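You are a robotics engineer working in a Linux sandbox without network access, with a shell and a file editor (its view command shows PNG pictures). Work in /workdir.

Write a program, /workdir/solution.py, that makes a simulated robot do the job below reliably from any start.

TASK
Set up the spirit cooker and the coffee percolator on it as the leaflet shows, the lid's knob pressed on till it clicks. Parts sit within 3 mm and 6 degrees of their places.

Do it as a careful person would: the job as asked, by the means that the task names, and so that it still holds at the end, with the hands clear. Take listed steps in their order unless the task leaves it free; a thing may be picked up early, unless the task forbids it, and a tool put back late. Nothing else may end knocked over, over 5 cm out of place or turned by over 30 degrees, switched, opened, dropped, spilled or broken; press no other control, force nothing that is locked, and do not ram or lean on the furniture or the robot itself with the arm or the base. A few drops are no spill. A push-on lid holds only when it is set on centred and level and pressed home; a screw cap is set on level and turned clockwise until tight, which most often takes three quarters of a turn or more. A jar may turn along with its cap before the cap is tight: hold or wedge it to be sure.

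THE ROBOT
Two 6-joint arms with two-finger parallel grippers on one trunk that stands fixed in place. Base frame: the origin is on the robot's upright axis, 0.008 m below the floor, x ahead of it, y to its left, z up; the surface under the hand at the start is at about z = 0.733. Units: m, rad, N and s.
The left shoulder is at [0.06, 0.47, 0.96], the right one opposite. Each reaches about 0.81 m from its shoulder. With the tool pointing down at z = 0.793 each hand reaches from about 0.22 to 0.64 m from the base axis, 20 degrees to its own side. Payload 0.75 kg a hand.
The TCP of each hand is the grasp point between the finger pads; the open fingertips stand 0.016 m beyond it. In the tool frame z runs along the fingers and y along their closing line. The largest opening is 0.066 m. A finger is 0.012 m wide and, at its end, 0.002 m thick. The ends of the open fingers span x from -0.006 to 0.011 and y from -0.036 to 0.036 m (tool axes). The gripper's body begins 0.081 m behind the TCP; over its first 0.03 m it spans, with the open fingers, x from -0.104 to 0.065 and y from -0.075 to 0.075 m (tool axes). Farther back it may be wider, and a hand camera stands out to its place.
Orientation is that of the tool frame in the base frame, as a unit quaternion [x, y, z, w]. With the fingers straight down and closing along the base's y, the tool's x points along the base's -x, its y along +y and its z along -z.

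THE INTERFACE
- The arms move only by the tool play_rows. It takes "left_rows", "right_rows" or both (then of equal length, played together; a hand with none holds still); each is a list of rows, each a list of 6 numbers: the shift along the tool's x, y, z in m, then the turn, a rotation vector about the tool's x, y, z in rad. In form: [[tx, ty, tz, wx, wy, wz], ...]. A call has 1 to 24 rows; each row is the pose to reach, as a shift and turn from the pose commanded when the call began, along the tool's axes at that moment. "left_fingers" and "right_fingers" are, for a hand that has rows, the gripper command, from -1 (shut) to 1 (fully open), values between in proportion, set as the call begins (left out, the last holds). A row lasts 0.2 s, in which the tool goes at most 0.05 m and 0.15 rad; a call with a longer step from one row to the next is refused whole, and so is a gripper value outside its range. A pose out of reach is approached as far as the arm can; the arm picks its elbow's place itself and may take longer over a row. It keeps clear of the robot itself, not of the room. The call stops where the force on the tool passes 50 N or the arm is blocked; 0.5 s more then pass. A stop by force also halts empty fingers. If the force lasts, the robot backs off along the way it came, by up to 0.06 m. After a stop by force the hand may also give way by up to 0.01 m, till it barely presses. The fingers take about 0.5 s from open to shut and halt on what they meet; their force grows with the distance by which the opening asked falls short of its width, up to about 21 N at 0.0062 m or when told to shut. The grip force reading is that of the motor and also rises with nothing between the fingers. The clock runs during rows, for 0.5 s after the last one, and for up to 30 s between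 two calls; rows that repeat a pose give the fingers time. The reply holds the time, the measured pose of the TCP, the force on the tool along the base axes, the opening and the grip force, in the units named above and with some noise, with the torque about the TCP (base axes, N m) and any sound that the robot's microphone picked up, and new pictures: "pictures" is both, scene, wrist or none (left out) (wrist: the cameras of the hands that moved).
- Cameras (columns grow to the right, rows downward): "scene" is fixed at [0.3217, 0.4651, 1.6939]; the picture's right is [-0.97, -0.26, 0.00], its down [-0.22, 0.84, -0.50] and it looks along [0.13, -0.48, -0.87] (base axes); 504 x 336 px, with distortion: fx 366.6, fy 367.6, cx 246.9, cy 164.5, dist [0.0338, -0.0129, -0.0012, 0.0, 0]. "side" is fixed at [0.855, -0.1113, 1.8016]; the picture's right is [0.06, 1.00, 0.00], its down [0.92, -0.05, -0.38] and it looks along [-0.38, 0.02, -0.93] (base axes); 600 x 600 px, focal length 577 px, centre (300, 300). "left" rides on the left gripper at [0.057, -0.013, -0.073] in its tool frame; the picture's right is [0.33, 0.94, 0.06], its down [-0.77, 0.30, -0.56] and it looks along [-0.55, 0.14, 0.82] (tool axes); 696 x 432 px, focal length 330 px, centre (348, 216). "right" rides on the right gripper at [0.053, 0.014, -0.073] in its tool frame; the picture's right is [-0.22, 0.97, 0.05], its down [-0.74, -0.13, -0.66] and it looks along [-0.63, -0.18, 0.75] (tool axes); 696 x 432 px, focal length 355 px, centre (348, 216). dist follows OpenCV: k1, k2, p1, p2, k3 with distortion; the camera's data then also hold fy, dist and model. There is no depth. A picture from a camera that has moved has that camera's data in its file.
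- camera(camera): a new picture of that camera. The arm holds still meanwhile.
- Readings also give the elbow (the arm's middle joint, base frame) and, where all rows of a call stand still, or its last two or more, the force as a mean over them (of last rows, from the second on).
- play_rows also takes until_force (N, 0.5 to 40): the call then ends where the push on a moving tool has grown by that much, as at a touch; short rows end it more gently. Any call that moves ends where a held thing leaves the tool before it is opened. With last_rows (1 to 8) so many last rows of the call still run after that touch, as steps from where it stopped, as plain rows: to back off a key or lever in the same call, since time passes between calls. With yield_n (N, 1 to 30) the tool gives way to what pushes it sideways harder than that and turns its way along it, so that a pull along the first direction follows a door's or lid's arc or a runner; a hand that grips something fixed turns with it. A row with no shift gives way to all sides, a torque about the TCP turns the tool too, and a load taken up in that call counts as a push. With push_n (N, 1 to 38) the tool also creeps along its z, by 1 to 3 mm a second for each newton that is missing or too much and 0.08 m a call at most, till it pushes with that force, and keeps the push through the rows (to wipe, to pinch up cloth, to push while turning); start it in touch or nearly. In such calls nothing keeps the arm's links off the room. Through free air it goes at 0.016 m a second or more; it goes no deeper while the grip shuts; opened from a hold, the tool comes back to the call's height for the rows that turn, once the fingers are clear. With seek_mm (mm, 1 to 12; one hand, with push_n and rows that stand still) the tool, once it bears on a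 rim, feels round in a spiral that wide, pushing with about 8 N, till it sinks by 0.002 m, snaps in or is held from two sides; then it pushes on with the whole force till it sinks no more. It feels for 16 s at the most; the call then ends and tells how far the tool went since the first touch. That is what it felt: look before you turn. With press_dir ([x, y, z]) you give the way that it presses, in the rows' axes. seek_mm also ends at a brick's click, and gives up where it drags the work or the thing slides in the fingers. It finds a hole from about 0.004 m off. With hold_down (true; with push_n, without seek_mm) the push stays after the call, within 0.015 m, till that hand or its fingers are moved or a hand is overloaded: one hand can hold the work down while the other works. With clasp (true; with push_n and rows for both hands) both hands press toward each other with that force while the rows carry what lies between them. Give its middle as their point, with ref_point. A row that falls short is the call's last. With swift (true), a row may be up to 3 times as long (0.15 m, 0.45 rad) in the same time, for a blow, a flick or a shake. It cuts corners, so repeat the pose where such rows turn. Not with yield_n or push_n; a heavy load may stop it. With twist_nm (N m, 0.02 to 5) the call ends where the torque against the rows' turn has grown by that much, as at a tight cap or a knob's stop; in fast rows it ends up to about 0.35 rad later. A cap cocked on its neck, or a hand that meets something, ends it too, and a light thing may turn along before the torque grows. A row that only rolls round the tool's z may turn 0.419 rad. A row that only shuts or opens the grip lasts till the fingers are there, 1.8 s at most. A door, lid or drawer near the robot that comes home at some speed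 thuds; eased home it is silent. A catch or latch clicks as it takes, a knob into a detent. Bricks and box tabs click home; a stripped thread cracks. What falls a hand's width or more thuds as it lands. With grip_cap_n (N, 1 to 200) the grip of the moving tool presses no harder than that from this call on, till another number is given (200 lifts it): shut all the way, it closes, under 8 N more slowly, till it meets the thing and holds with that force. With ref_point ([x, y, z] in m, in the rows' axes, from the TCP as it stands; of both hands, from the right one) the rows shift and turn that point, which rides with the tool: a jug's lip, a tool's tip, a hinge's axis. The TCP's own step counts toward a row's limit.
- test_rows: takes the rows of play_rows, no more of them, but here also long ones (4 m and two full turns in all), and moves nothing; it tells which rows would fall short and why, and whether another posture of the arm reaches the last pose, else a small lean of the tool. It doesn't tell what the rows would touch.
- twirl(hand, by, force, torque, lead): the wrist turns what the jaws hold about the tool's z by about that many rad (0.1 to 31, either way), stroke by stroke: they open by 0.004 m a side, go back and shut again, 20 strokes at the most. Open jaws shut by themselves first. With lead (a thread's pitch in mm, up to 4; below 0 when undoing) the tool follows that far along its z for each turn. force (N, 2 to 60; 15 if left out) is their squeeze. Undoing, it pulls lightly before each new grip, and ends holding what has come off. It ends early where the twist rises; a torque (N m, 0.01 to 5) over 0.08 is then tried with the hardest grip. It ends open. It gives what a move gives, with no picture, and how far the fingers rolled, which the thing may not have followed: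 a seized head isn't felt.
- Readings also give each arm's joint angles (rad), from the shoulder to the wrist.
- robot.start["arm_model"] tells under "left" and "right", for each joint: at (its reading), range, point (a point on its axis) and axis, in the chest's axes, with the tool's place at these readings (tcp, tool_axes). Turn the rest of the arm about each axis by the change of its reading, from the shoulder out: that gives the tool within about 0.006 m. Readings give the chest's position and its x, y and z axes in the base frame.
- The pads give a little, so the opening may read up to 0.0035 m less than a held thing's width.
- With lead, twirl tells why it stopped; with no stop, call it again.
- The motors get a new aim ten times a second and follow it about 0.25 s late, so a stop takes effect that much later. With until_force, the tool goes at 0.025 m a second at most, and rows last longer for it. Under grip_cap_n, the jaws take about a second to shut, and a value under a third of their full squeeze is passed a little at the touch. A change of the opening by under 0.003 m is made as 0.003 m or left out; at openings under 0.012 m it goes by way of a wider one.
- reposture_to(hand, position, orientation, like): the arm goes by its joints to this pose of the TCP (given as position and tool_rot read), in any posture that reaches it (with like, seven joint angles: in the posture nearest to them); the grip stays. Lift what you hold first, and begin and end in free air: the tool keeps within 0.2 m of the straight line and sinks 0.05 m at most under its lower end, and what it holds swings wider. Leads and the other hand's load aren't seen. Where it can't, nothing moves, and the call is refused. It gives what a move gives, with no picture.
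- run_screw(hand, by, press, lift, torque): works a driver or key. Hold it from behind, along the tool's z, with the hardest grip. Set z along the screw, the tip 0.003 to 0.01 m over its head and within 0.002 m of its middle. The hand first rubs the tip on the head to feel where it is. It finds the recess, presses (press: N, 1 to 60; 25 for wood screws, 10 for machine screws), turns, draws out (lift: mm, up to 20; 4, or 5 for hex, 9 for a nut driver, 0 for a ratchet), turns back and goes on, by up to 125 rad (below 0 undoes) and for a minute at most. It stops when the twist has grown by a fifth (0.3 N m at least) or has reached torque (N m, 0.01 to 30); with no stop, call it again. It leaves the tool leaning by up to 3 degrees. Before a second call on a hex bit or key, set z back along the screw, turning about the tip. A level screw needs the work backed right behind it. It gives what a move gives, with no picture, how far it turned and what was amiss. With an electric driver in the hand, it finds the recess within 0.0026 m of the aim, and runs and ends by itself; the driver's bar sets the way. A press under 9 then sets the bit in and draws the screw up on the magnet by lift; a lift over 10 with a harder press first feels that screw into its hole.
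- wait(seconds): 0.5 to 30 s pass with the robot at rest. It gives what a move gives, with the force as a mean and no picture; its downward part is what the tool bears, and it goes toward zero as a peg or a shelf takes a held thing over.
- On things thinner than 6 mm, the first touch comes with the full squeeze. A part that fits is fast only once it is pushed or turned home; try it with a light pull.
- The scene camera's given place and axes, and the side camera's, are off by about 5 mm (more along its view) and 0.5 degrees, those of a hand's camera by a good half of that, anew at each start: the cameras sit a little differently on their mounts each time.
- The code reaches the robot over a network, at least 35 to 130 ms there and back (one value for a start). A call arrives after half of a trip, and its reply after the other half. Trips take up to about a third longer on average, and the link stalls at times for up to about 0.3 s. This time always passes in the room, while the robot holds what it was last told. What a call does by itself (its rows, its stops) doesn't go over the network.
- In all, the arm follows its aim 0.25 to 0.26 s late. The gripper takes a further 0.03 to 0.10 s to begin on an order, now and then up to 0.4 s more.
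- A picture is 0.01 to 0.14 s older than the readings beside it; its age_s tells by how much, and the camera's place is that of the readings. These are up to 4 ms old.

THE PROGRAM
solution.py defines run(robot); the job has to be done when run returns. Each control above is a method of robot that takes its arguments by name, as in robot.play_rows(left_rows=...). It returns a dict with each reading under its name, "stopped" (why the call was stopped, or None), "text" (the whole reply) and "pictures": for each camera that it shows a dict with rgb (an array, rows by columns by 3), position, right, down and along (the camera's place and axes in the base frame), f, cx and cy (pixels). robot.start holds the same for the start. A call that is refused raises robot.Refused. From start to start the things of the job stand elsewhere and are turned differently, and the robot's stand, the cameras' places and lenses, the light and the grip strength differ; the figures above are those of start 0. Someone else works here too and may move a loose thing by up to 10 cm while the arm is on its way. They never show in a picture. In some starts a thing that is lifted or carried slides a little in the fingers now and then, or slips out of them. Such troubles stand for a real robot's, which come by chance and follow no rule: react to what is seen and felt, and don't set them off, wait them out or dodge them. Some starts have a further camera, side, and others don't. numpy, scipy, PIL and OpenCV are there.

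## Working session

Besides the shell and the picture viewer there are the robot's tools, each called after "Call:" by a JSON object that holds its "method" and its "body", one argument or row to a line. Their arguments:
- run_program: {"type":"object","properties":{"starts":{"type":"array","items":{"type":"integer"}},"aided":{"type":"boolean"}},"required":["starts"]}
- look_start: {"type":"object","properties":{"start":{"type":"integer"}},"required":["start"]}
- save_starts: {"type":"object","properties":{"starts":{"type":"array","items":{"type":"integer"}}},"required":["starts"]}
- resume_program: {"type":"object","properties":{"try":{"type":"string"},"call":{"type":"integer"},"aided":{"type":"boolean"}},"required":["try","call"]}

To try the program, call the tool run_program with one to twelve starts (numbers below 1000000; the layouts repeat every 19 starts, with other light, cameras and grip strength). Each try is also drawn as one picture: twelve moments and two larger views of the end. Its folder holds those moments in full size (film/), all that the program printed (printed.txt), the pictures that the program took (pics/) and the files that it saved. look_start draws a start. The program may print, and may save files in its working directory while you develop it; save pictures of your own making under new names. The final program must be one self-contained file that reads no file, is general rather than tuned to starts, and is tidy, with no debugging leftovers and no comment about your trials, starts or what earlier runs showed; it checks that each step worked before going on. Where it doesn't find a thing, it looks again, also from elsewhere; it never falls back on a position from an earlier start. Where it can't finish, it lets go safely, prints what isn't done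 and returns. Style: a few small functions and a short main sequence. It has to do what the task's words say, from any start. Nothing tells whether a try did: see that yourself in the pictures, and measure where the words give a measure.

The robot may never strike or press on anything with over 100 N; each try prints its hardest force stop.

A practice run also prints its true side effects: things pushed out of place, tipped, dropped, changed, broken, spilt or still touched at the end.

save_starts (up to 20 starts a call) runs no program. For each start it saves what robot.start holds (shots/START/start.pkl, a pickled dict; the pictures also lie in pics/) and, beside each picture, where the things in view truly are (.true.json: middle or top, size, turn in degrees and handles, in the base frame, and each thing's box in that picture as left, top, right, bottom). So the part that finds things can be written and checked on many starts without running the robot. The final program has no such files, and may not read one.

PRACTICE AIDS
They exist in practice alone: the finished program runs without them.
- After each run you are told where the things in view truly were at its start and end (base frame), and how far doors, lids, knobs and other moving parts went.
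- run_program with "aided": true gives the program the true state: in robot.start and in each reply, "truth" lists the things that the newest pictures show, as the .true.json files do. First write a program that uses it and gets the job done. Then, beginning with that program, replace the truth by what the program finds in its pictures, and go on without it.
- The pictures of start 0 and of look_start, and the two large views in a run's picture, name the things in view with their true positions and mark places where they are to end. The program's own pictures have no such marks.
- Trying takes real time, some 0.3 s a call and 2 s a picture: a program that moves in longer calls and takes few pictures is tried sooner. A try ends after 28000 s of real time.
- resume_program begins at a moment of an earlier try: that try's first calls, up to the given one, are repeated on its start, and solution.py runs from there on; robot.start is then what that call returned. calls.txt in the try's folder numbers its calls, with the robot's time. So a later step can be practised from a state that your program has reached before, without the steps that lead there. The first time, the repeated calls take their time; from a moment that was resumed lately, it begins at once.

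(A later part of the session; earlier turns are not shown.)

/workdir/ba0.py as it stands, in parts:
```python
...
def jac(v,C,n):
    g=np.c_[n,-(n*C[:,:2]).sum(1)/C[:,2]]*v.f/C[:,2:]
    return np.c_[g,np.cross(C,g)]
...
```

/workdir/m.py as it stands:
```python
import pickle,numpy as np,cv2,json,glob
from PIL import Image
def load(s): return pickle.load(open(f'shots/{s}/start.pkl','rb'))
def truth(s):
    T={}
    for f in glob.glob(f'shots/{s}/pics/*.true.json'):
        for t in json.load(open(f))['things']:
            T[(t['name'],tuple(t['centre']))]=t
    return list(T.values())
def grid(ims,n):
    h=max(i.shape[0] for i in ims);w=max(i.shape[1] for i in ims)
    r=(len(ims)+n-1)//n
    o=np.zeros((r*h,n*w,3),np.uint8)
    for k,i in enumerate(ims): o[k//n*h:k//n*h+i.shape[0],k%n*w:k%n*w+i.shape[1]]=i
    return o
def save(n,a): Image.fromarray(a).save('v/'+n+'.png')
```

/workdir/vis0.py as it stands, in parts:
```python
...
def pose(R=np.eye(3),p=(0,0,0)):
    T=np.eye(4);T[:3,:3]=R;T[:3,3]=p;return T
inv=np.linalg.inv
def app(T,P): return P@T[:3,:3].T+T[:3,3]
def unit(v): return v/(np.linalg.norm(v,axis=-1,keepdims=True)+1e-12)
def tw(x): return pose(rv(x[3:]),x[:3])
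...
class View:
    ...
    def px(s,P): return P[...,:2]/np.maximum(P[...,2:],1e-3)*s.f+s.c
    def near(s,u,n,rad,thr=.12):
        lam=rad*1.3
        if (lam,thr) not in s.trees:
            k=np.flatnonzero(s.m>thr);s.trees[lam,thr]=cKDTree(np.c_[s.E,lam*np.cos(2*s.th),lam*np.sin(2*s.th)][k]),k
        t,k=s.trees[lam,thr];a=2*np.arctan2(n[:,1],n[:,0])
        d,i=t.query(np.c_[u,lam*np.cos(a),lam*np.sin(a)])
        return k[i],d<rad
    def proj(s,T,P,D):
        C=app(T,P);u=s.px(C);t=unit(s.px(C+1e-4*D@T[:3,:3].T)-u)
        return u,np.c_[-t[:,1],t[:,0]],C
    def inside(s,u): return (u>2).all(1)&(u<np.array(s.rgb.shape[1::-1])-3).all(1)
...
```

```bash
cd /workdir; cat > t5.py <<'E'
from m import *
from shp import *
from ba0 import jac,L as LL,V as VV
np.set_printoptions(suppress=True,linewidth=170)
D=[]
def add(p,o,h,g):
    v=View(p);v.T=inv(pose(Rot.from_quat(o[h+'_tool_rot']).as_matrix(),o[h+'_position']))@v.T;D.append((v,o[h+'_width']*500,g))
g=0
for s in range(40):
    S=load(s)
    if 'side' not in S['pictures']:print('no side',s)
    for h in['left','right']:add(S['pictures'][h],S,h,g);g+=1
L=pickle.load(open('runs/003_start7/log.pkl','rb'))
for k in [25,26,27,28,55,56,57,58]:add(L[k]['o']['pictures'][L[k]['cam']],L[k]['last'],L[k]['hand'],14+(k<40))
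p=np.array([8.3,0,16, -1,0,16, 8.3,1.5,16, 23,21,-42, -8,0,-42.])
def pts(p,w):
    A,B,A2,Dd,C=p.reshape(-1,3);P=[];T=[]
    for sg in(1,-1):
        for a,b,n in[(A,B,10),(A2,Dd,30),(B,C,30)]:
            t=(np.arange(n)[:,None]+1)/(n+1);P.append((a+t*(b-a)+[0,w,0])*[1,sg,1]*1e-3);T.append(unit(b-a)*[1,sg,1]+0*t)
    return np.vstack(P),np.vstack(T)
X=np.zeros((g,6));p0=p.copy()
for r in [24,24,12,12,12,6,6,6,3,3,3,2,2,2]:
    N=15+6*g;H=np.zeros((N,N));b=np.zeros(N);E=[]
    for v,w,k in D:
        M=tw(X[k])@inv(v.T);P,T=pts(p,w);u,n,C=v.proj(M,P,T);i,ok=v.near(u,n,r,.7);ok&=v.inside(u);e=((v.E[i]-u)*n).sum(1);W=ok/(1+(e/(r/3))**2)/(r/3)**2
        Jc=jac(v,C,n);gg=Jc[:,:3]@M[:3,:3];J=np.c_[np.array([((pts(p+d,w)[0]-P)*gg).sum(1) for d in np.eye(15)]).T,Jc];ix=np.r_[0:15,15+6*k+np.arange(6)]
        H[np.ix_(ix,ix)]+=J.T*W@J;b[ix]+=J.T@(W*e);E.append(np.where(ok,e,np.nan))
    pr=np.r_[1/np.array([2,.3,.5,2,.3,.5,2,1,.5,3,3,.1,5,2,.1])**2,np.tile(1/np.array([.002]*3+[.005]*3)**2,g)]
    x=np.linalg.solve(H+np.diag(pr),b-pr*np.r_[p-p0,X.ravel()]);p+=x[:15];X+=x[15:].reshape(-1,6)
print(p.reshape(-1,3).round(2),np.nanmedian(np.abs(E)),np.nanmedian(E,0).round(1)[:70],(X.std(0)*1e3).round(1),(X.mean(0)*1e3).round(1))
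for k in(14,15):print(((D[k][0].T@inv(tw(X[k]))@inv(D[k][0].T))[:3,3]*1e3).round(1))
for s in [1,20,39,7,26]:print(s,[(t['name'].split()[-1][:4],*t['centre'][:2],t['yaw']) for t in sorted(truth(s),key=lambda t:t['name'])][:8])
P_,O,TC=pickle.load(open('ba0.pkl','rb'));T=[o[1] for o in O if o[0]=='pot'][0]
ims=[]
for k in [25,24,9,3]:
    v=VV[k];x,z=np.meshgrid(np.arange(-100,100,.25),np.arange(110,-10,-.25));u=v.px(app(inv(TC[k])@T,np.stack([x,0*x,z],-1)*1e-3)).astype(np.float32)
    im=cv2.remap(v.rgb,u[...,0],u[...,1],cv2.INTER_CUBIC);im[::40,::4]=255;im[::4,::40]=255;ims.append(im)
save('a',grid(ims,2))
E
sleep 20; python3 t5.py
```

```text
[[  8.35   0.03  15.17]
 [ -0.08  -0.    15.13]
 [  9.37   1.95  16.06]
 [ 21.42  26.4  -42.  ]
 [-20.47   5.6  -42.  ]] 0.10832141397017583 [-0.  -0.  -0.  -0.  -0.  -0.  -0.  -0.   0.   0.   0.   0.   0.   0.   0.   0.  -0.   0.   0.   0.   0.  -0.   0.   0.  -0.   0.   0.   0.  -0.  -0.  -0.  -0.  -0.1
 -0.1 -0.1  0.2  0.4  0.2  0.1  nan  0.   0.   0.  -0.   0.   0.   0.   0.   0.  -0.  -0.  -0.  -0.  -0.  -0.  -0.   0.  -0.  -0.   0.  -0.   0.  -0.  -0.  -0.  -0.
  0.   0.   0.1  0. ] [1.6 1.8 3.9 3.1 4.8 4.4] [ 0.3  0.2 -0.3 -0.2  0.3  0.7]
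[-2.8 -0.2  1.5]
[ 3.7  0.3 -5.8]
1 [('knob', 0.477, -0.329, -64.0), ('pot', 0.544, 0.165, 58.0), ('burn', 0.316, -0.51, -86.0), ('shie', 0.525, -0.479, -171.0), ('bask', 0.341, -0.086, -49.0), ('lid', 0.445, -0.644, -139.0), ('stem', 0.35, -0.339, 4.0), ('rest', 0.285, 0.13, 20.0)]
20 [('knob', 0.477, -0.329, -64.0), ('pot', 0.544, 0.165, 58.0), ('burn', 0.316, -0.51, -86.0), ('shie', 0.525, -0.479, -171.0), ('bask', 0.342, -0.086, -49.0), ('lid', 0.445, -0.644, -139.0), ('stem', 0.35, -0.339, 4.0), ('rest', 0.285, 0.13, 20.0)]
39 [('knob', 0.477, -0.329, -64.0), ('pot', 0.544, 0.165, 58.0), ('burn', 0.316, -0.51, -86.0), ('shie', 0.525, -0.479, -171.0), ('bask', 0.342, -0.086, -49.0), ('lid', 0.445, -0.644, -139.0), ('stem', 0.35, -0.339, 4.0), ('rest', 0.285, 0.13, 20.0)]
7 [('knob', 0.234, 0.215, -124.0), ('pot', 0.566, -0.225, 50.0), ('burn', 0.294, 0.07, 7.0), ('shie', 0.524, 0.2, 85.0), ('bask', 0.363, -0.321, 166.0), ('lid', 0.383, -0.477, 141.0), ('stem', 0.393, -0.211, 39.0), ('rest', 0.285, 0.269, 6.0)]
26 [('knob', 0.234, 0.215, -124.0), ('pot', 0.566, -0.225, 50.0), ('burn', 0.294, 0.07, 7.0), ('shie', 0.524, 0.2, 85.0), ('bask', 0.363, -0.321, 166.0), ('lid', 0.383, -0.477, 141.0), ('stem', 0.393, -0.211, 39.0), ('rest', 0.285, 0.269, 6.0)]/workdir/t5.py:31: RuntimeWarning: All-NaN slice encountered
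  print(p.reshape(-1,3).round(2),np.nanmedian(np.abs(E)),np.nanmedian(E,0).round(1)[:70],(X.std(0)*1e3).round(1),(X.mean(0)*1e3).round(1))
```

View /workdir/v/a.png

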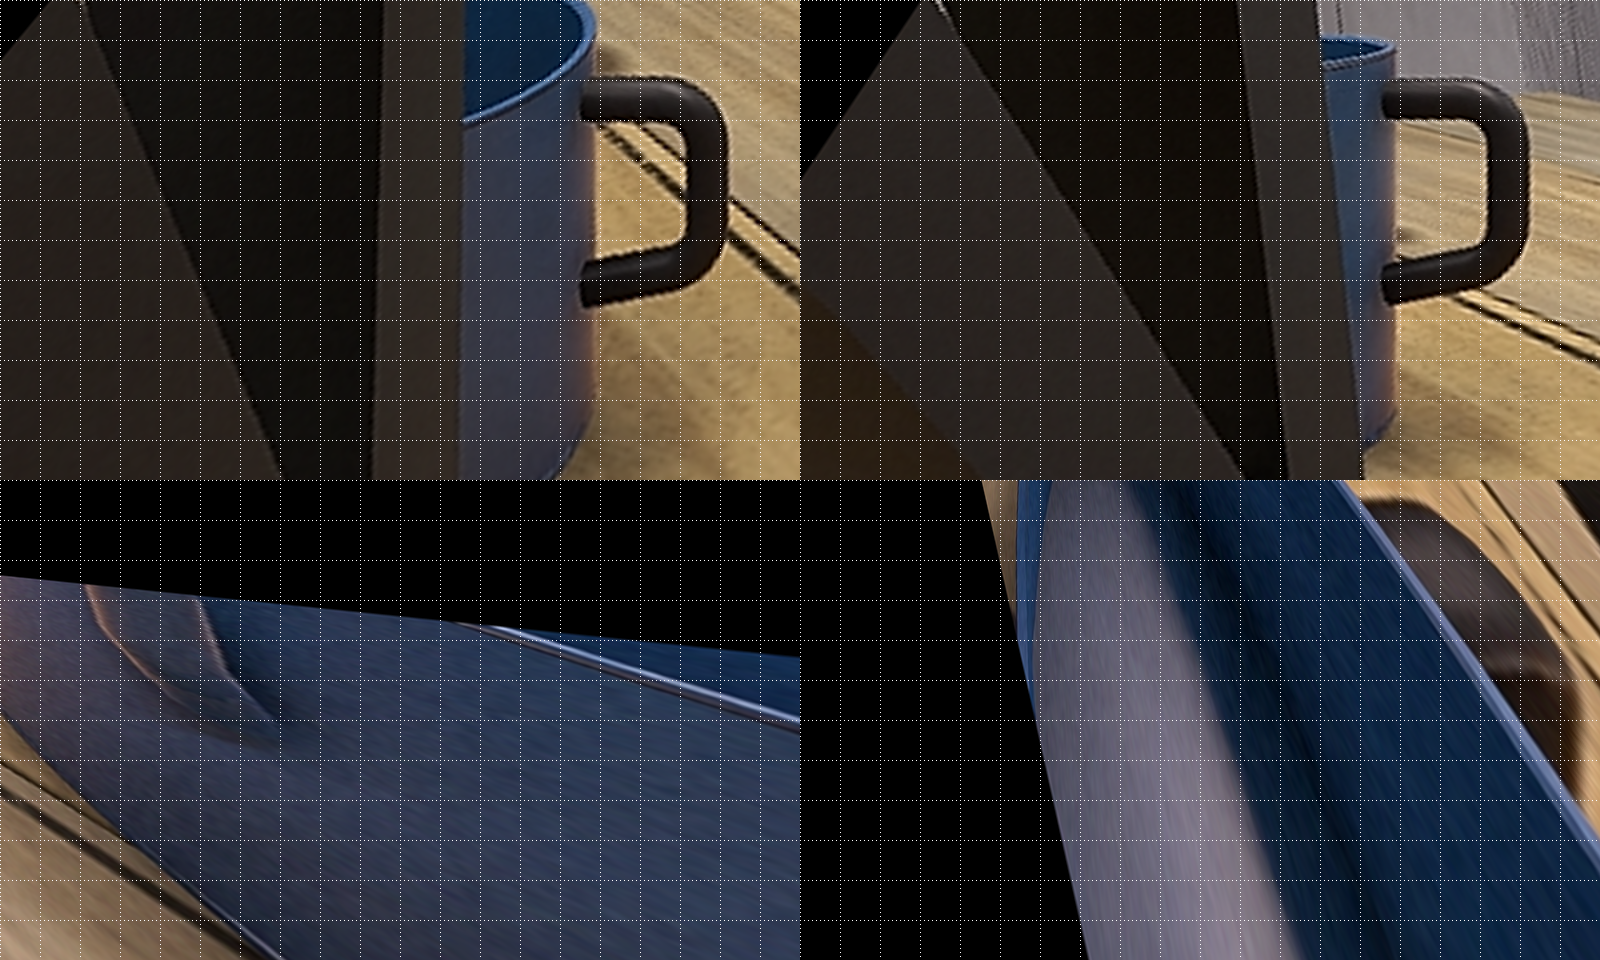

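```bash
cd /workdir && ls && cat lib0.py && cat m.py
```

```text
ba0.pkl
ba0.py
lib0.py
m.py
o.txt
pics
runs
shots
shp.py
solution.py
start0
t1.py
t2.py
t3.py
t4.py
t5.py
v
vis0.py
import numpy as np, pickle, time, os, sys
from scipy.spatial.transform import Rotation as Rot
np.set_printoptions(suppress=True,linewidth=200)
def rv(v): return Rot.from_rotvec(v).as_matrix()
def lg(R): return Rot.from_matrix(R).as_rotvec()
def Rz(a): c,s=np.cos(a),np.sin(a);return np.array([[c,-s,0],[s,c,0],[0,0,1.]])
def Ry(a): c,s=np.cos(a),np.sin(a);return np.array([[c,0,s],[0,1,0],[-s,0,c]])
DOWN=np.diag([-1.,1,-1])
def down(yaw=0,pitch=0,roll=0): return Rz(yaw)@Ry(-pitch)@Rz(roll)@DOWN
SH={'left':np.array([.06,.47,.96]),'right':np.array([.06,-.47,.96])}
L1=np.hypot(.05955,.3);A1=np.arctan2(.05955,.3);L2=.3;L3=.1997
LO=np.array([-3,-1.8,.3,-3,-1.8,-3.0]);HI=np.array([3,1.2,3.05,3,2.15,3.0])
def fk(h,q):
    a=Rz(q[0])@Ry(q[1]);b=a@Ry(q[2]);R=b@Rz(q[3])@Ry(q[4])@Rz(q[5])
    return SH[h]+a@[.05955,0,.3]+b[:,2]*L2+R[:,2]*L3,R
def ik(h,p,R,check=True):
    w=p-R[:,2]*L3-SH[h];d=np.linalg.norm(w)
    c=(d*d-L1*L1-L2*L2)/(2*L1*L2)
    if abs(c)>1:return None
    e=np.arccos(c);q0=np.arctan2(w[1],w[0])
    q1=np.arctan2(np.hypot(w[0],w[1]),w[2])-np.arctan2(L2*np.sin(e),L1+L2*c)-A1
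    q2=e+A1;m=(Rz(q0)@Ry(q1+q2)).T@R
    q=np.array([q0,q1,q2,np.arctan2(m[1,2],m[0,2]),np.arccos(m[2,2]),np.arctan2(m[2,1],-m[2,0])])
    return q if not check or ((q>LO)&(q<HI)).all() else None
LOG=[];MOV=[]
class Arm:
    def __init__(s,robot,h):
        s.r=robot;s.h=h;s.upd(robot.start);s.cp=s.p.copy();s.cR=s.R.copy();s.cq=s.q.copy()
    def upd(s,o):
        s.o=o;s.p=np.array(o[s.h+'_position']);s.R=Rot.from_quat(o[s.h+'_tool_rot']).as_matrix();s.f=np.array(o[s.h+'_force']);s.q=ik(s.h,s.p,s.R,False)
    def rows(s,poses,fingers=None,v=True,**kw):
        for i in range(0,len(poses),24):
            P=poses[i:i+24]
            a={s.h+'_rows':[list(np.r_[s.cR.T@(p-s.cp),lg(s.cR.T@R)]) for p,R in P]}
            if fingers is not None:a[s.h+'_fingers']=fingers
            o=s.r.play_rows(**a,**kw);s.upd(o);s.cp,s.cR=P[-1]
            if o['stopped']: s.cp,s.cR=s.p.copy(),s.R.copy()
            s.cq=ik(s.h,s.cp,s.cR,False)
            MOV.append(dict(h=s.h,cq=s.cq,q=s.q,o={k:v for k,v in o.items() if k!='pictures'}))
            ex=[l for l in o['text'].split('\n') if not l.startswith(('left_','right_','time_s','chest')) and 'allow a turn' not in l]
            if v or ex:print(s.h,'t',o['time_s'],'cmd',s.cp.round(4),'err',((s.p-s.cp)*1e3).round(1),'dq',((s.q-s.cq)*1e3).round(0),'f',s.f,'w',o[s.h+'_width'],o['stopped'],ex)
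            if o['stopped']:break
        return o
    def go(s,p,R=None,step=.04,hold=0,**kw):
        p=np.array(p,float);R=s.cR if R is None else R
        d=p-s.cp;w=lg(s.cR.T@R)
        n=max(1,int(np.ceil(max(np.linalg.norm(d)/step,np.linalg.norm(w)/.13))))
        P=[(s.cp+d*(k+1)/n,s.cR@rv(w*(k+1)/n)) for k in range(n)]
        if any(ik(s.h,*x) is None for x in P): print('unreachable',p);return None
        return s.rows(P+[P[-1]]*hold,**kw)
    def goq(s,q,hold=0,**kw):
        for n in range(1,200):
            P=[fk(s.h,s.cq+(q-s.cq)*k/n) for k in range(n+1)]
            if all(np.linalg.norm(a[0]-b[0])<.04 and np.linalg.norm(lg(a[1].T@b[1]))<.14 for a,b in zip(P,P[1:])):break
        return s.rows(P[1:]+[P[-1]]*hold,**kw)
    def pic(s,tag,cam=None):
        o=s.r.camera(camera=cam or s.h)
        LOG.append(dict(tag=tag,hand=s.h,cam=cam or s.h,o=o,cq=s.cq,q=s.q,last={k:v for k,v in s.o.items() if k!='pictures'}))
        return o
    def az(s,c): return np.arctan2(c[1]-SH[s.h][1],c[0]-SH[s.h][0])
def dump(robot): pickle.dump(LOG,open('log.pkl','wb'));pickle.dump(MOV,open('mov.pkl','wb'));pickle.dump(robot.start,open('start.pkl','wb'))
import pickle,numpy as np,cv2,json,glob
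from PIL import Image
def load(s): return pickle.load(open(f'shots/{s}/start.pkl','rb'))
def truth(s):
    T={}
    for f in glob.glob(f'shots/{s}/pics/*.true.json'):
        for t in json.load(open(f))['things']:
            T[(t['name'],tuple(t['centre']))]=t
    return list(T.values())
def grid(ims,n):
    h=max(i.shape[0] for i in ims);w=max(i.shape[1] for i in ims)
    r=(len(ims)+n-1)//n
    o=np.zeros((r*h,n*w,3),np.uint8)
    for k,i in enumerate(ims): o[k//n*h:k//n*h+i.shape[0],k%n*w:k%n*w+i.shape[1]]=i
    return o
def save(n,a): Image.fromarray(a).save('v/'+n+'.png')
```

```bash
cd /workdir && cat vis0.py && cat shp.py && cat ba0.py
```

```text
import numpy as np, cv2
from scipy.spatial import cKDTree
from lib0 import rv,lg,Rz,Ry,Rot
def pose(R=np.eye(3),p=(0,0,0)):
    T=np.eye(4);T[:3,:3]=R;T[:3,3]=p;return T
inv=np.linalg.inv
def app(T,P): return P@T[:3,:3].T+T[:3,3]
def unit(v): return v/(np.linalg.norm(v,axis=-1,keepdims=True)+1e-12)
def tw(x): return pose(rv(x[3:]),x[:3])
class Shape:
    """profile (r,z,sharp) counter-clockwise in r-z; lofts: (A,B) polygons; lines: polylines. mm"""
    def __init__(s,profile=(),lofts=(),lines=(),gap=2.,counts=None):
        s.prof=np.array(profile,float).reshape(-1,3)*[1e-3,1e-3,1]
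        P,D,tri=[np.zeros((0,3))],[np.zeros((0,3))],[]
        s.counts=[]
        def cnt(l):
            n=max(1,int(round(l*1e3/gap))) if counts is None else counts[len(s.counts)]
            s.counts.append(n);return (np.arange(n)+.5)/n
        for r,z,sharp in s.prof:
            if sharp:
                a=cnt(max(.03,min(2*np.pi*r,.25)))*2*np.pi
                P.append(np.c_[r*np.cos(a),r*np.sin(a),z+0*a]);D.append(np.c_[-np.sin(a),np.cos(a),0*a])
        seg=[]
        for A,B,show in lofts:
            A,B=np.array(A)*1e-3,np.array(B)*1e-3
            for a,b,c,d in zip(A,np.roll(A,1,0),B,np.roll(B,1,0)):
                tri+=[(a,b,c),(b,c,d),(a,b,A.mean(0)),(c,d,B.mean(0))]
                if show:seg+=[(a,b),(c,d),(a,c)]
        for l in lines:
            l=np.array(l)*1e-3;seg+=list(zip(l,l[1:]))
        for a,b in seg:
            t=cnt(np.linalg.norm(b-a))[:,None];P.append(a+t*(b-a));D.append(unit(b-a)+0*t)
        s.P,s.D,s.tri=np.vstack(P),np.vstack(D),np.array(tri).reshape(-1,3,3)
        W=[np.zeros((0,4))]
        for a,b in zip(s.prof[:,:2],s.prof[1:,:2]):
            t=cnt(np.linalg.norm(b-a))[:,None]
            W.append(np.c_[a+t*(b-a),unit(b-a)+0*t])
        s.W=np.vstack(W)
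    def edges(s,e,keep=False):
        r,z,dr,dz=np.tile(s.W,(2,1)).T
        c=(r+(e[2]-z)*dr/np.maximum(dz,1e-6))/np.hypot(e[0],e[1])
        a=np.arctan2(e[1],e[0])+np.arccos(np.clip(c,-1,1))*np.repeat([1,-1],len(s.W))
        ok=np.r_[np.ones(len(s.P),bool),(abs(c)<1)&(dz>.05)]
        P=np.r_[s.P,np.c_[r*np.cos(a),r*np.sin(a),z]];D=np.r_[s.D,np.c_[dr*np.cos(a),dr*np.sin(a),dz]]
        return (P,D,ok) if keep else (P[ok],D[ok])
    def hides(s,e,P):
        d=P-e;far=1-7e-4/np.linalg.norm(d,axis=1)[:,None];out=np.zeros(len(P),bool)
        with np.errstate(all='ignore'):
            if len(s.prof):
                r,z=s.prof[:-1,:2].T;dr,dz=np.diff(s.prof[:,:2],axis=0).T;dz=np.where(abs(dz)<1e-5,1e-5,dz)
                k=dr/dz;r0=r+k*(e[2]-z);r1=k*d[:,2:]
                A=(d[:,:2]**2).sum(1)[:,None]-r1**2;B=(d[:,:2]@e[:2])[:,None]-r0*r1;C=e[:2]@e[:2]-r0**2
                q=np.sqrt(B*B-A*C)
                for t in((-B-q)/A,(-B+q)/A):
                    u=(e[2]+t*d[:,2:]-z)/dz
                    out|=((t>0)&(t<far)&(u>=0)&(u<=1)).any(1)
            if len(s.tri):
                M=np.linalg.inv(s.tri-e+1e-9*np.eye(3));w=[d@M[:,:,k].T for k in range(3)]
                out|=((w[0]>=0)&(w[1]>=0)&(w[2]>=0)&(sum(w)*far>1)).any(1)
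        return out
class View:
    def __init__(s,p):
        s.rgb=p['rgb'];s.f=p['f'];s.c=np.array([p['cx'],p['cy']])-.5
        u,_,v=np.linalg.svd(np.c_[p['right'],p['down'],p['along']]);s.T=pose(u@v,p['position'])
        g=cv2.GaussianBlur(np.sqrt(s.rgb.astype(np.float32)+10),(0,0),.8)
        gx,gy=cv2.Scharr(g,-1,1,0)/32,cv2.Scharr(g,-1,0,1)/32
        a,b,c=(gx*gx).sum(2),(gx*gy).sum(2),(gy*gy).sum(2)
        m=np.sqrt((a+c+np.hypot(a-c,2*b))/2);th=np.arctan2(2*b,a-c)/2
        Y,X=np.indices(m.shape,np.float32);nx,ny=np.cos(th),np.sin(th)
        m1,m2=[cv2.remap(m,X+k*nx,Y+k*ny,cv2.INTER_LINEAR,borderMode=cv2.BORDER_REPLICATE) for k in(-1,1)]
        k=(m>m1)&(m>=m2)&(m>.12)
        o=(m2-m1)[k]/(2*(2*m-m1-m2)[k])
        s.E=np.c_[X[k]+o*nx[k],Y[k]+o*ny[k]];s.th=th[k];s.m=m[k]
        s.trees={}
    def px(s,P): return P[...,:2]/np.maximum(P[...,2:],1e-3)*s.f+s.c
    def near(s,u,n,rad,thr=.12):
        lam=rad*1.3
        if (lam,thr) not in s.trees:
            k=np.flatnonzero(s.m>thr);s.trees[lam,thr]=cKDTree(np.c_[s.E,lam*np.cos(2*s.th),lam*np.sin(2*s.th)][k]),k
        t,k=s.trees[lam,thr];a=2*np.arctan2(n[:,1],n[:,0])
        d,i=t.query(np.c_[u,lam*np.cos(a),lam*np.sin(a)])
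        return k[i],d<rad
    def proj(s,T,P,D):
        C=app(T,P);u=s.px(C);t=unit(s.px(C+1e-4*D@T[:3,:3].T)-u)
        return u,np.c_[-t[:,1],t[:,0]],C
    def inside(s,u): return (u>2).all(1)&(u<np.array(s.rgb.shape[1::-1])-3).all(1)
def draw(v,U,z=1,box=None,cols=[(0,255,0),(255,0,0)]):
    x0,y0,x1,y1=box or (0,0,v.rgb.shape[1],v.rgb.shape[0])
    im=cv2.resize(v.rgb[y0:y1,x0:x1],None,fx=z,fy=z,interpolation=cv2.INTER_CUBIC)
    for u,c in zip(U,cols):
        for p in ((u-[x0,y0]+.5)*z-.5):
            if abs(p).max()<5000:
                a=tuple(np.round(p).astype(int).tolist());cv2.circle(im,a,1 if z>1.5 else 0,c,-1)
    return im[::-1,::-1]
from vis0 import *
PAR=dict(
 base=dict(R=72.5,z1=29,R1=71.5,z2=30,r2=69,z3=37,r3=67,zd=40,rh=27,rh2=26,zh=38.5,zh2=35,s0=38,s1=62,sw=5,sh=50,i0=40,i1=60,iw=3),
 burner=dict(r0=24.5,z1=22,R=29,z2=24,r1=24.5,z3=38,r2=22,H=42,ri=16,zi=28),
 shield=dict(R=73,H=66,ri=70),
 pot=dict(R0=46.5,R=46,H=97,ri=43),
 stem=dict(R=41.5,z1=2,z2=14,r=4,zc=48,rc=7,zc2=51,H=88,rt=3,zt=86),
 basket=dict(R=36.7,h=28,ri=34.5,zf=2,rt=8,H=38.5,rb=5),
 lid=dict(R=47.4,z1=8,z2=10,z3=19,rc=11,z4=27,rs=7,H=35.7,rt=6,zt=34),
 knob=dict(r0=12,R=14.5,z1=8,z2=16,rt=10,H=23),
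 rest=dict(x0=-.5,x1=15.5,H=50,xh=10,xk=7.5,zk=44,za=33,xa=-15.5,zb=29,zc=22,t=2,xk2=7.5))
def rect(x0,x1,w,z): return np.array([[x0,-w,z],[x1,-w,z],[x1,w,z],[x0,w,z]],float)
def build(n,par,counts=None):
    class p:pass
    p=type('p',(),par);lofts=[];lines=[];prof=[]
    if n=='base':
        prof=[(p.R,0,1),(p.R,p.z1,1),(p.R1,p.z2,0),(p.r2,p.z2,1),(p.r2,p.z3,0),(p.r3,p.zd,1),(p.rh,p.zd,1),(p.rh2,p.zh,0),(p.rh2,p.zh2,1)]
        for k in range(3):
            R=Rz(k*2*np.pi/3+np.pi/2).T
            lofts.append((rect(p.s0,p.s1,p.sw,p.zd)@R,rect(p.s0,p.s1,p.sw,p.sh)@R,1));lines.append(rect(p.i0,p.i1,p.iw,p.sh)[[0,1,2,3,0]]@R)
    if n=='burner':prof=[(0,0,0),(p.r0,0,1),(p.r0,p.z1,0),(p.R,p.z1,1),(p.R,p.z2,1),(p.r1,p.z2,1),(p.r1,p.z3,1),(p.r2,p.H,1),(p.ri,p.H,1),(p.ri,p.zi,1),(0,p.zi,0)]
    if n=='shield':prof=[(p.R,0,1),(p.R,p.H,1),(p.ri,p.H,1),(p.ri,0,1)]
    if n=='pot':prof=[(0,0,0),(p.R0,0,1),(p.R,3,0),(p.R,p.H,1),(p.ri,p.H,1),(p.ri,3,0),(0,3,0)]
    if n=='stem':prof=[(0,0,0),(p.R,0,0),(p.R,p.z1,1),(p.r,p.z2,0),(p.r,p.zc,0),(p.rc,p.zc,1),(p.rc,p.zc2,1),(p.r,p.zc2,0),(p.r,p.zt,0),(p.rt,p.H,1),(0,p.H,0)]
    if n=='basket':prof=[(0,0,0),(p.R,0,1),(p.R,p.h,1),(p.ri,p.h,1),(p.ri,p.zf,1),(p.rt,p.zf,0),(p.rt,p.H,1),(p.rb,p.H,1),(p.rb,0,0)]
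    if n=='lid':prof=[(42,0,0),(42,p.z1,0),(p.R,p.z1,0),(p.R,p.z2,1),(p.rc,p.z3,1),(p.rc,p.z4,1),(p.rs,p.z4,1),(p.rs,p.zt,0),(p.rt,p.H,1),(0,p.H,0)]
    if n=='knob':prof=[(0,0,0),(p.r0,0,1),(p.R,p.z1,1),(p.R,p.z2,1),(p.rt,p.H,1),(0,p.H,0)]
    if n=='rest':
        o=np.array([(p.x0,0),(p.x1,0),(p.x1,p.H),(p.xh,p.H),(p.xk,p.zk),(p.xk2,p.za),(p.xa,p.za),(p.xa,p.zb),(p.x0,p.zc)])
        lofts=[(np.insert(o,1,-p.t,1),np.insert(o,1,p.t,1),1)]
    return Shape(prof,lofts,lines,counts=counts)
from m import *
from shp import *
import sys,os
np.set_printoptions(suppress=True,linewidth=170)
L=pickle.load(open('runs/003_start7/log.pkl','rb'))
L=[l for l in L if l['tag']!='fingers']
sc=.148/.145
MASK={h:cv2.dilate((np.percentile([l['o']['pictures'][h]['rgb'].max(2) for l in L if l['cam']==h],75,axis=0)<80).astype(np.uint8),np.ones((9,9)))>0 for h in['left','right']}
O=[[t['name'].split()[-1],pose(Rz(np.radians(t['yaw']))*sc,t['centre'][:2]+[.720+.008*('rest' in t['name'])])] for t in truth(7)]
for o in O:
    if o[0]=='pot':o[1]=o[1]@pose(p=[-.004,0,0])
V=[View(l['o']['pictures'][l['cam']]) for l in L]
def samples(k,Tc,S):
    v=V[k];out=[]
    for j,(n,T) in enumerate(O):
        M=inv(Tc)@T;e=inv(M)[:3,3];P,D,ok=S[n].edges(e,True);u,_,C=v.proj(M,P,D)
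        ok&=v.inside(u)&(C[:,2]>.02)
        if ok.sum()<20 or np.linalg.norm(e)>.5:continue
        i=np.flatnonzero(ok);i=i[~MASK[L[k]['cam']][u[i,1].astype(int),u[i,0].astype(int)]]
        for n2,T2 in O:
            A=inv(T2)@T;i=i[~S[n2].hides(app(A,e),app(A,P[i]))]
        i=i[::max(1,int(np.linalg.norm(e)/.15))]
        if len(i)>20:out.append((j,i,e,P[i],D[i]))
    return out
def jac(v,C,n):
    g=np.c_[n,-(n*C[:,:2]).sum(1)/C[:,2]]*v.f/C[:,2:]
    return np.c_[g,np.cross(C,g)]
def icp(v,P,D,M,rads):
    M0=inv(v.T);Pi=np.diag(1/np.array([.004]*3+[.03]*3)**2)*30
    for r in rads:
        u,n,C=v.proj(M,P,D);i,ok=v.near(u,n,r,.4 if r>4 else .2);e=((v.E[i]-u)*n).sum(1);w=ok/(1+(e/(r/3))**2)/(r/3)**2;J=jac(v,C,n)
        d=M@inv(M0);x=np.r_[d[:3,3],lg(d[:3,:3])]
        M=tw(np.linalg.solve(J.T*w@J+Pi,J.T@(w*e)-Pi@x))@M
    return (ok*np.exp(-e**2/4)*np.minimum(1,v.m[i]/.6)).mean(),M
if __name__=='__main__':
    S={n:build(n,PAR[n]) for n in PAR};TC=[];rng=np.random.default_rng(0)
    for k,v in enumerate(V):
        sm=samples(k,v.T,S);P=np.vstack([app(O[j][1],p) for j,_,_,p,d in sm]);D=np.vstack([d@O[j][1][:3,:3].T for j,_,_,p,d in sm])
        s,M=max((icp(v,P,D,tw(np.r_[0,0,0,rng.normal(0,.03,3)])@inv(v.T),[24,24,12,12,12,6,6,6,3,3]) for t in range(15)),key=lambda a:a[0])
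        TC.append(inv(M))
    keys=[(n,k) for n in PAR for k in PAR[n]];P0={n:dict(PAR[n]) for n in PAR}
    fixed={('base','R'),('base','sh'),('burner','H'),('shield','H'),('pot','H'),('stem','H'),('basket','H'),('lid','H'),('knob','H'),('rest','H'),('rest','x1'),('rest','xa'),('shield','R'),('lid','R'),('stem','R'),('basket','R'),('burner','R'),('knob','R')}
    nk=len(keys);no=len(O);N=nk+4*no+6*len(V)
    for it,r in enumerate([12,12,6,6,6,6,6,3,3,3,3,3,3,2,2,2,2,2]):
        S={n:build(n,PAR[n]) for n in PAR};S1={(n,k):build(n,{**PAR[n],k:PAR[n][k]+.01},S[n].counts) for n,k in keys}
        H=np.zeros((N,N));b=np.zeros(N);E=[]
        for k,v in enumerate(V):
            for j,i,e,P,D in samples(k,TC[k],S):
                n,T=O[j];M=inv(TC[k])@T;u,nr,C=v.proj(M,P,D);ii,ok=v.near(u,nr,r,.3 if r>4 else .15);er=((v.E[ii]-u)*nr).sum(1);w=ok/(1+(er/(r/3))**2)*np.minimum(1,v.m[ii]/.6)/(r/3)**2/4
                Jc=jac(v,C,nr);g=Jc[:,:3]@M[:3,:3];idx=[a for a,kk in enumerate(keys) if kk[0]==n]
                Js=np.array([((S1[keys[a]].edges(e,True)[0][i]-P)*g).sum(1)/.01 for a in idx]).T
                J=np.c_[Js,g,np.cross(P,g)[:,2],Jc];idx=np.r_[idx,nk+4*j+np.arange(4),nk+4*no+6*k+np.arange(6)]
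                H[np.ix_(idx,idx)]+=J.T*w@J;b[idx]+=J.T@(w*er);E+=list(np.where(ok,abs(er),9))
        pr=np.r_[[1/.03**2 if k in fixed else 1/1**2 for k in keys],[1/.00005**2]*(4*no),np.tile([1/.003**2]*3+[1/.02**2]*3,len(V))]
        for j in range(no):
            pr[nk+4*j+3]=1/.002**2;pr[nk+4*j+2]=1e14
            if O[j][0]=='pot':pr[nk+4*j]=1/.002**2
        for a,(n,k) in enumerate(keys):b[a]-=pr[a]*(PAR[n][k]-P0[n][k])*(1 if (n,k) in fixed else .1)
        if it==0:X=np.zeros(4*no)
        b[nk:nk+4*no]-=pr[nk:nk+4*no]*X
        x=np.linalg.solve(H+np.diag(pr),b);X+=x[nk:nk+4*no]
        for a,(n,k) in enumerate(keys):PAR[n][k]+=x[a]
        for j in range(no):d=x[nk+4*j:][:4];O[j][1]=O[j][1]@pose(Rz(d[3]),d[:3])
        for k in range(len(V)):TC[k]=inv(tw(x[nk+4*no+6*k:][:6])@inv(TC[k]))
    print(np.median(E),np.mean(np.array(E)<1));print([(O[j][0],(X[4*j:][:4]*1e3).round(1).tolist()) for j in range(no)])
    for n in PAR:print(n,{k:round(float(a),1) for k,a in PAR[n].items()})
    pickle.dump((PAR,O,TC),open('ba0.pkl','wb'))
    for k,l in enumerate(L):
        h=l['hand'];Tt=pose(Rot.from_quat(l['last'][h+'_tool_rot']).as_matrix(),l['last'][h+'_position']);Tr=TC[k]@inv(V[k].T)@Tt
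        A=Rz(l['q'][0]).T
        print(k,h[0],l['tag'],l['q'].round(1),(A@(Tr-Tt)[:3,3]*1e3).round(1),np.degrees(A@lg(Tr[:3,:3]@Tt[:3,:3].T)).round(1))
```

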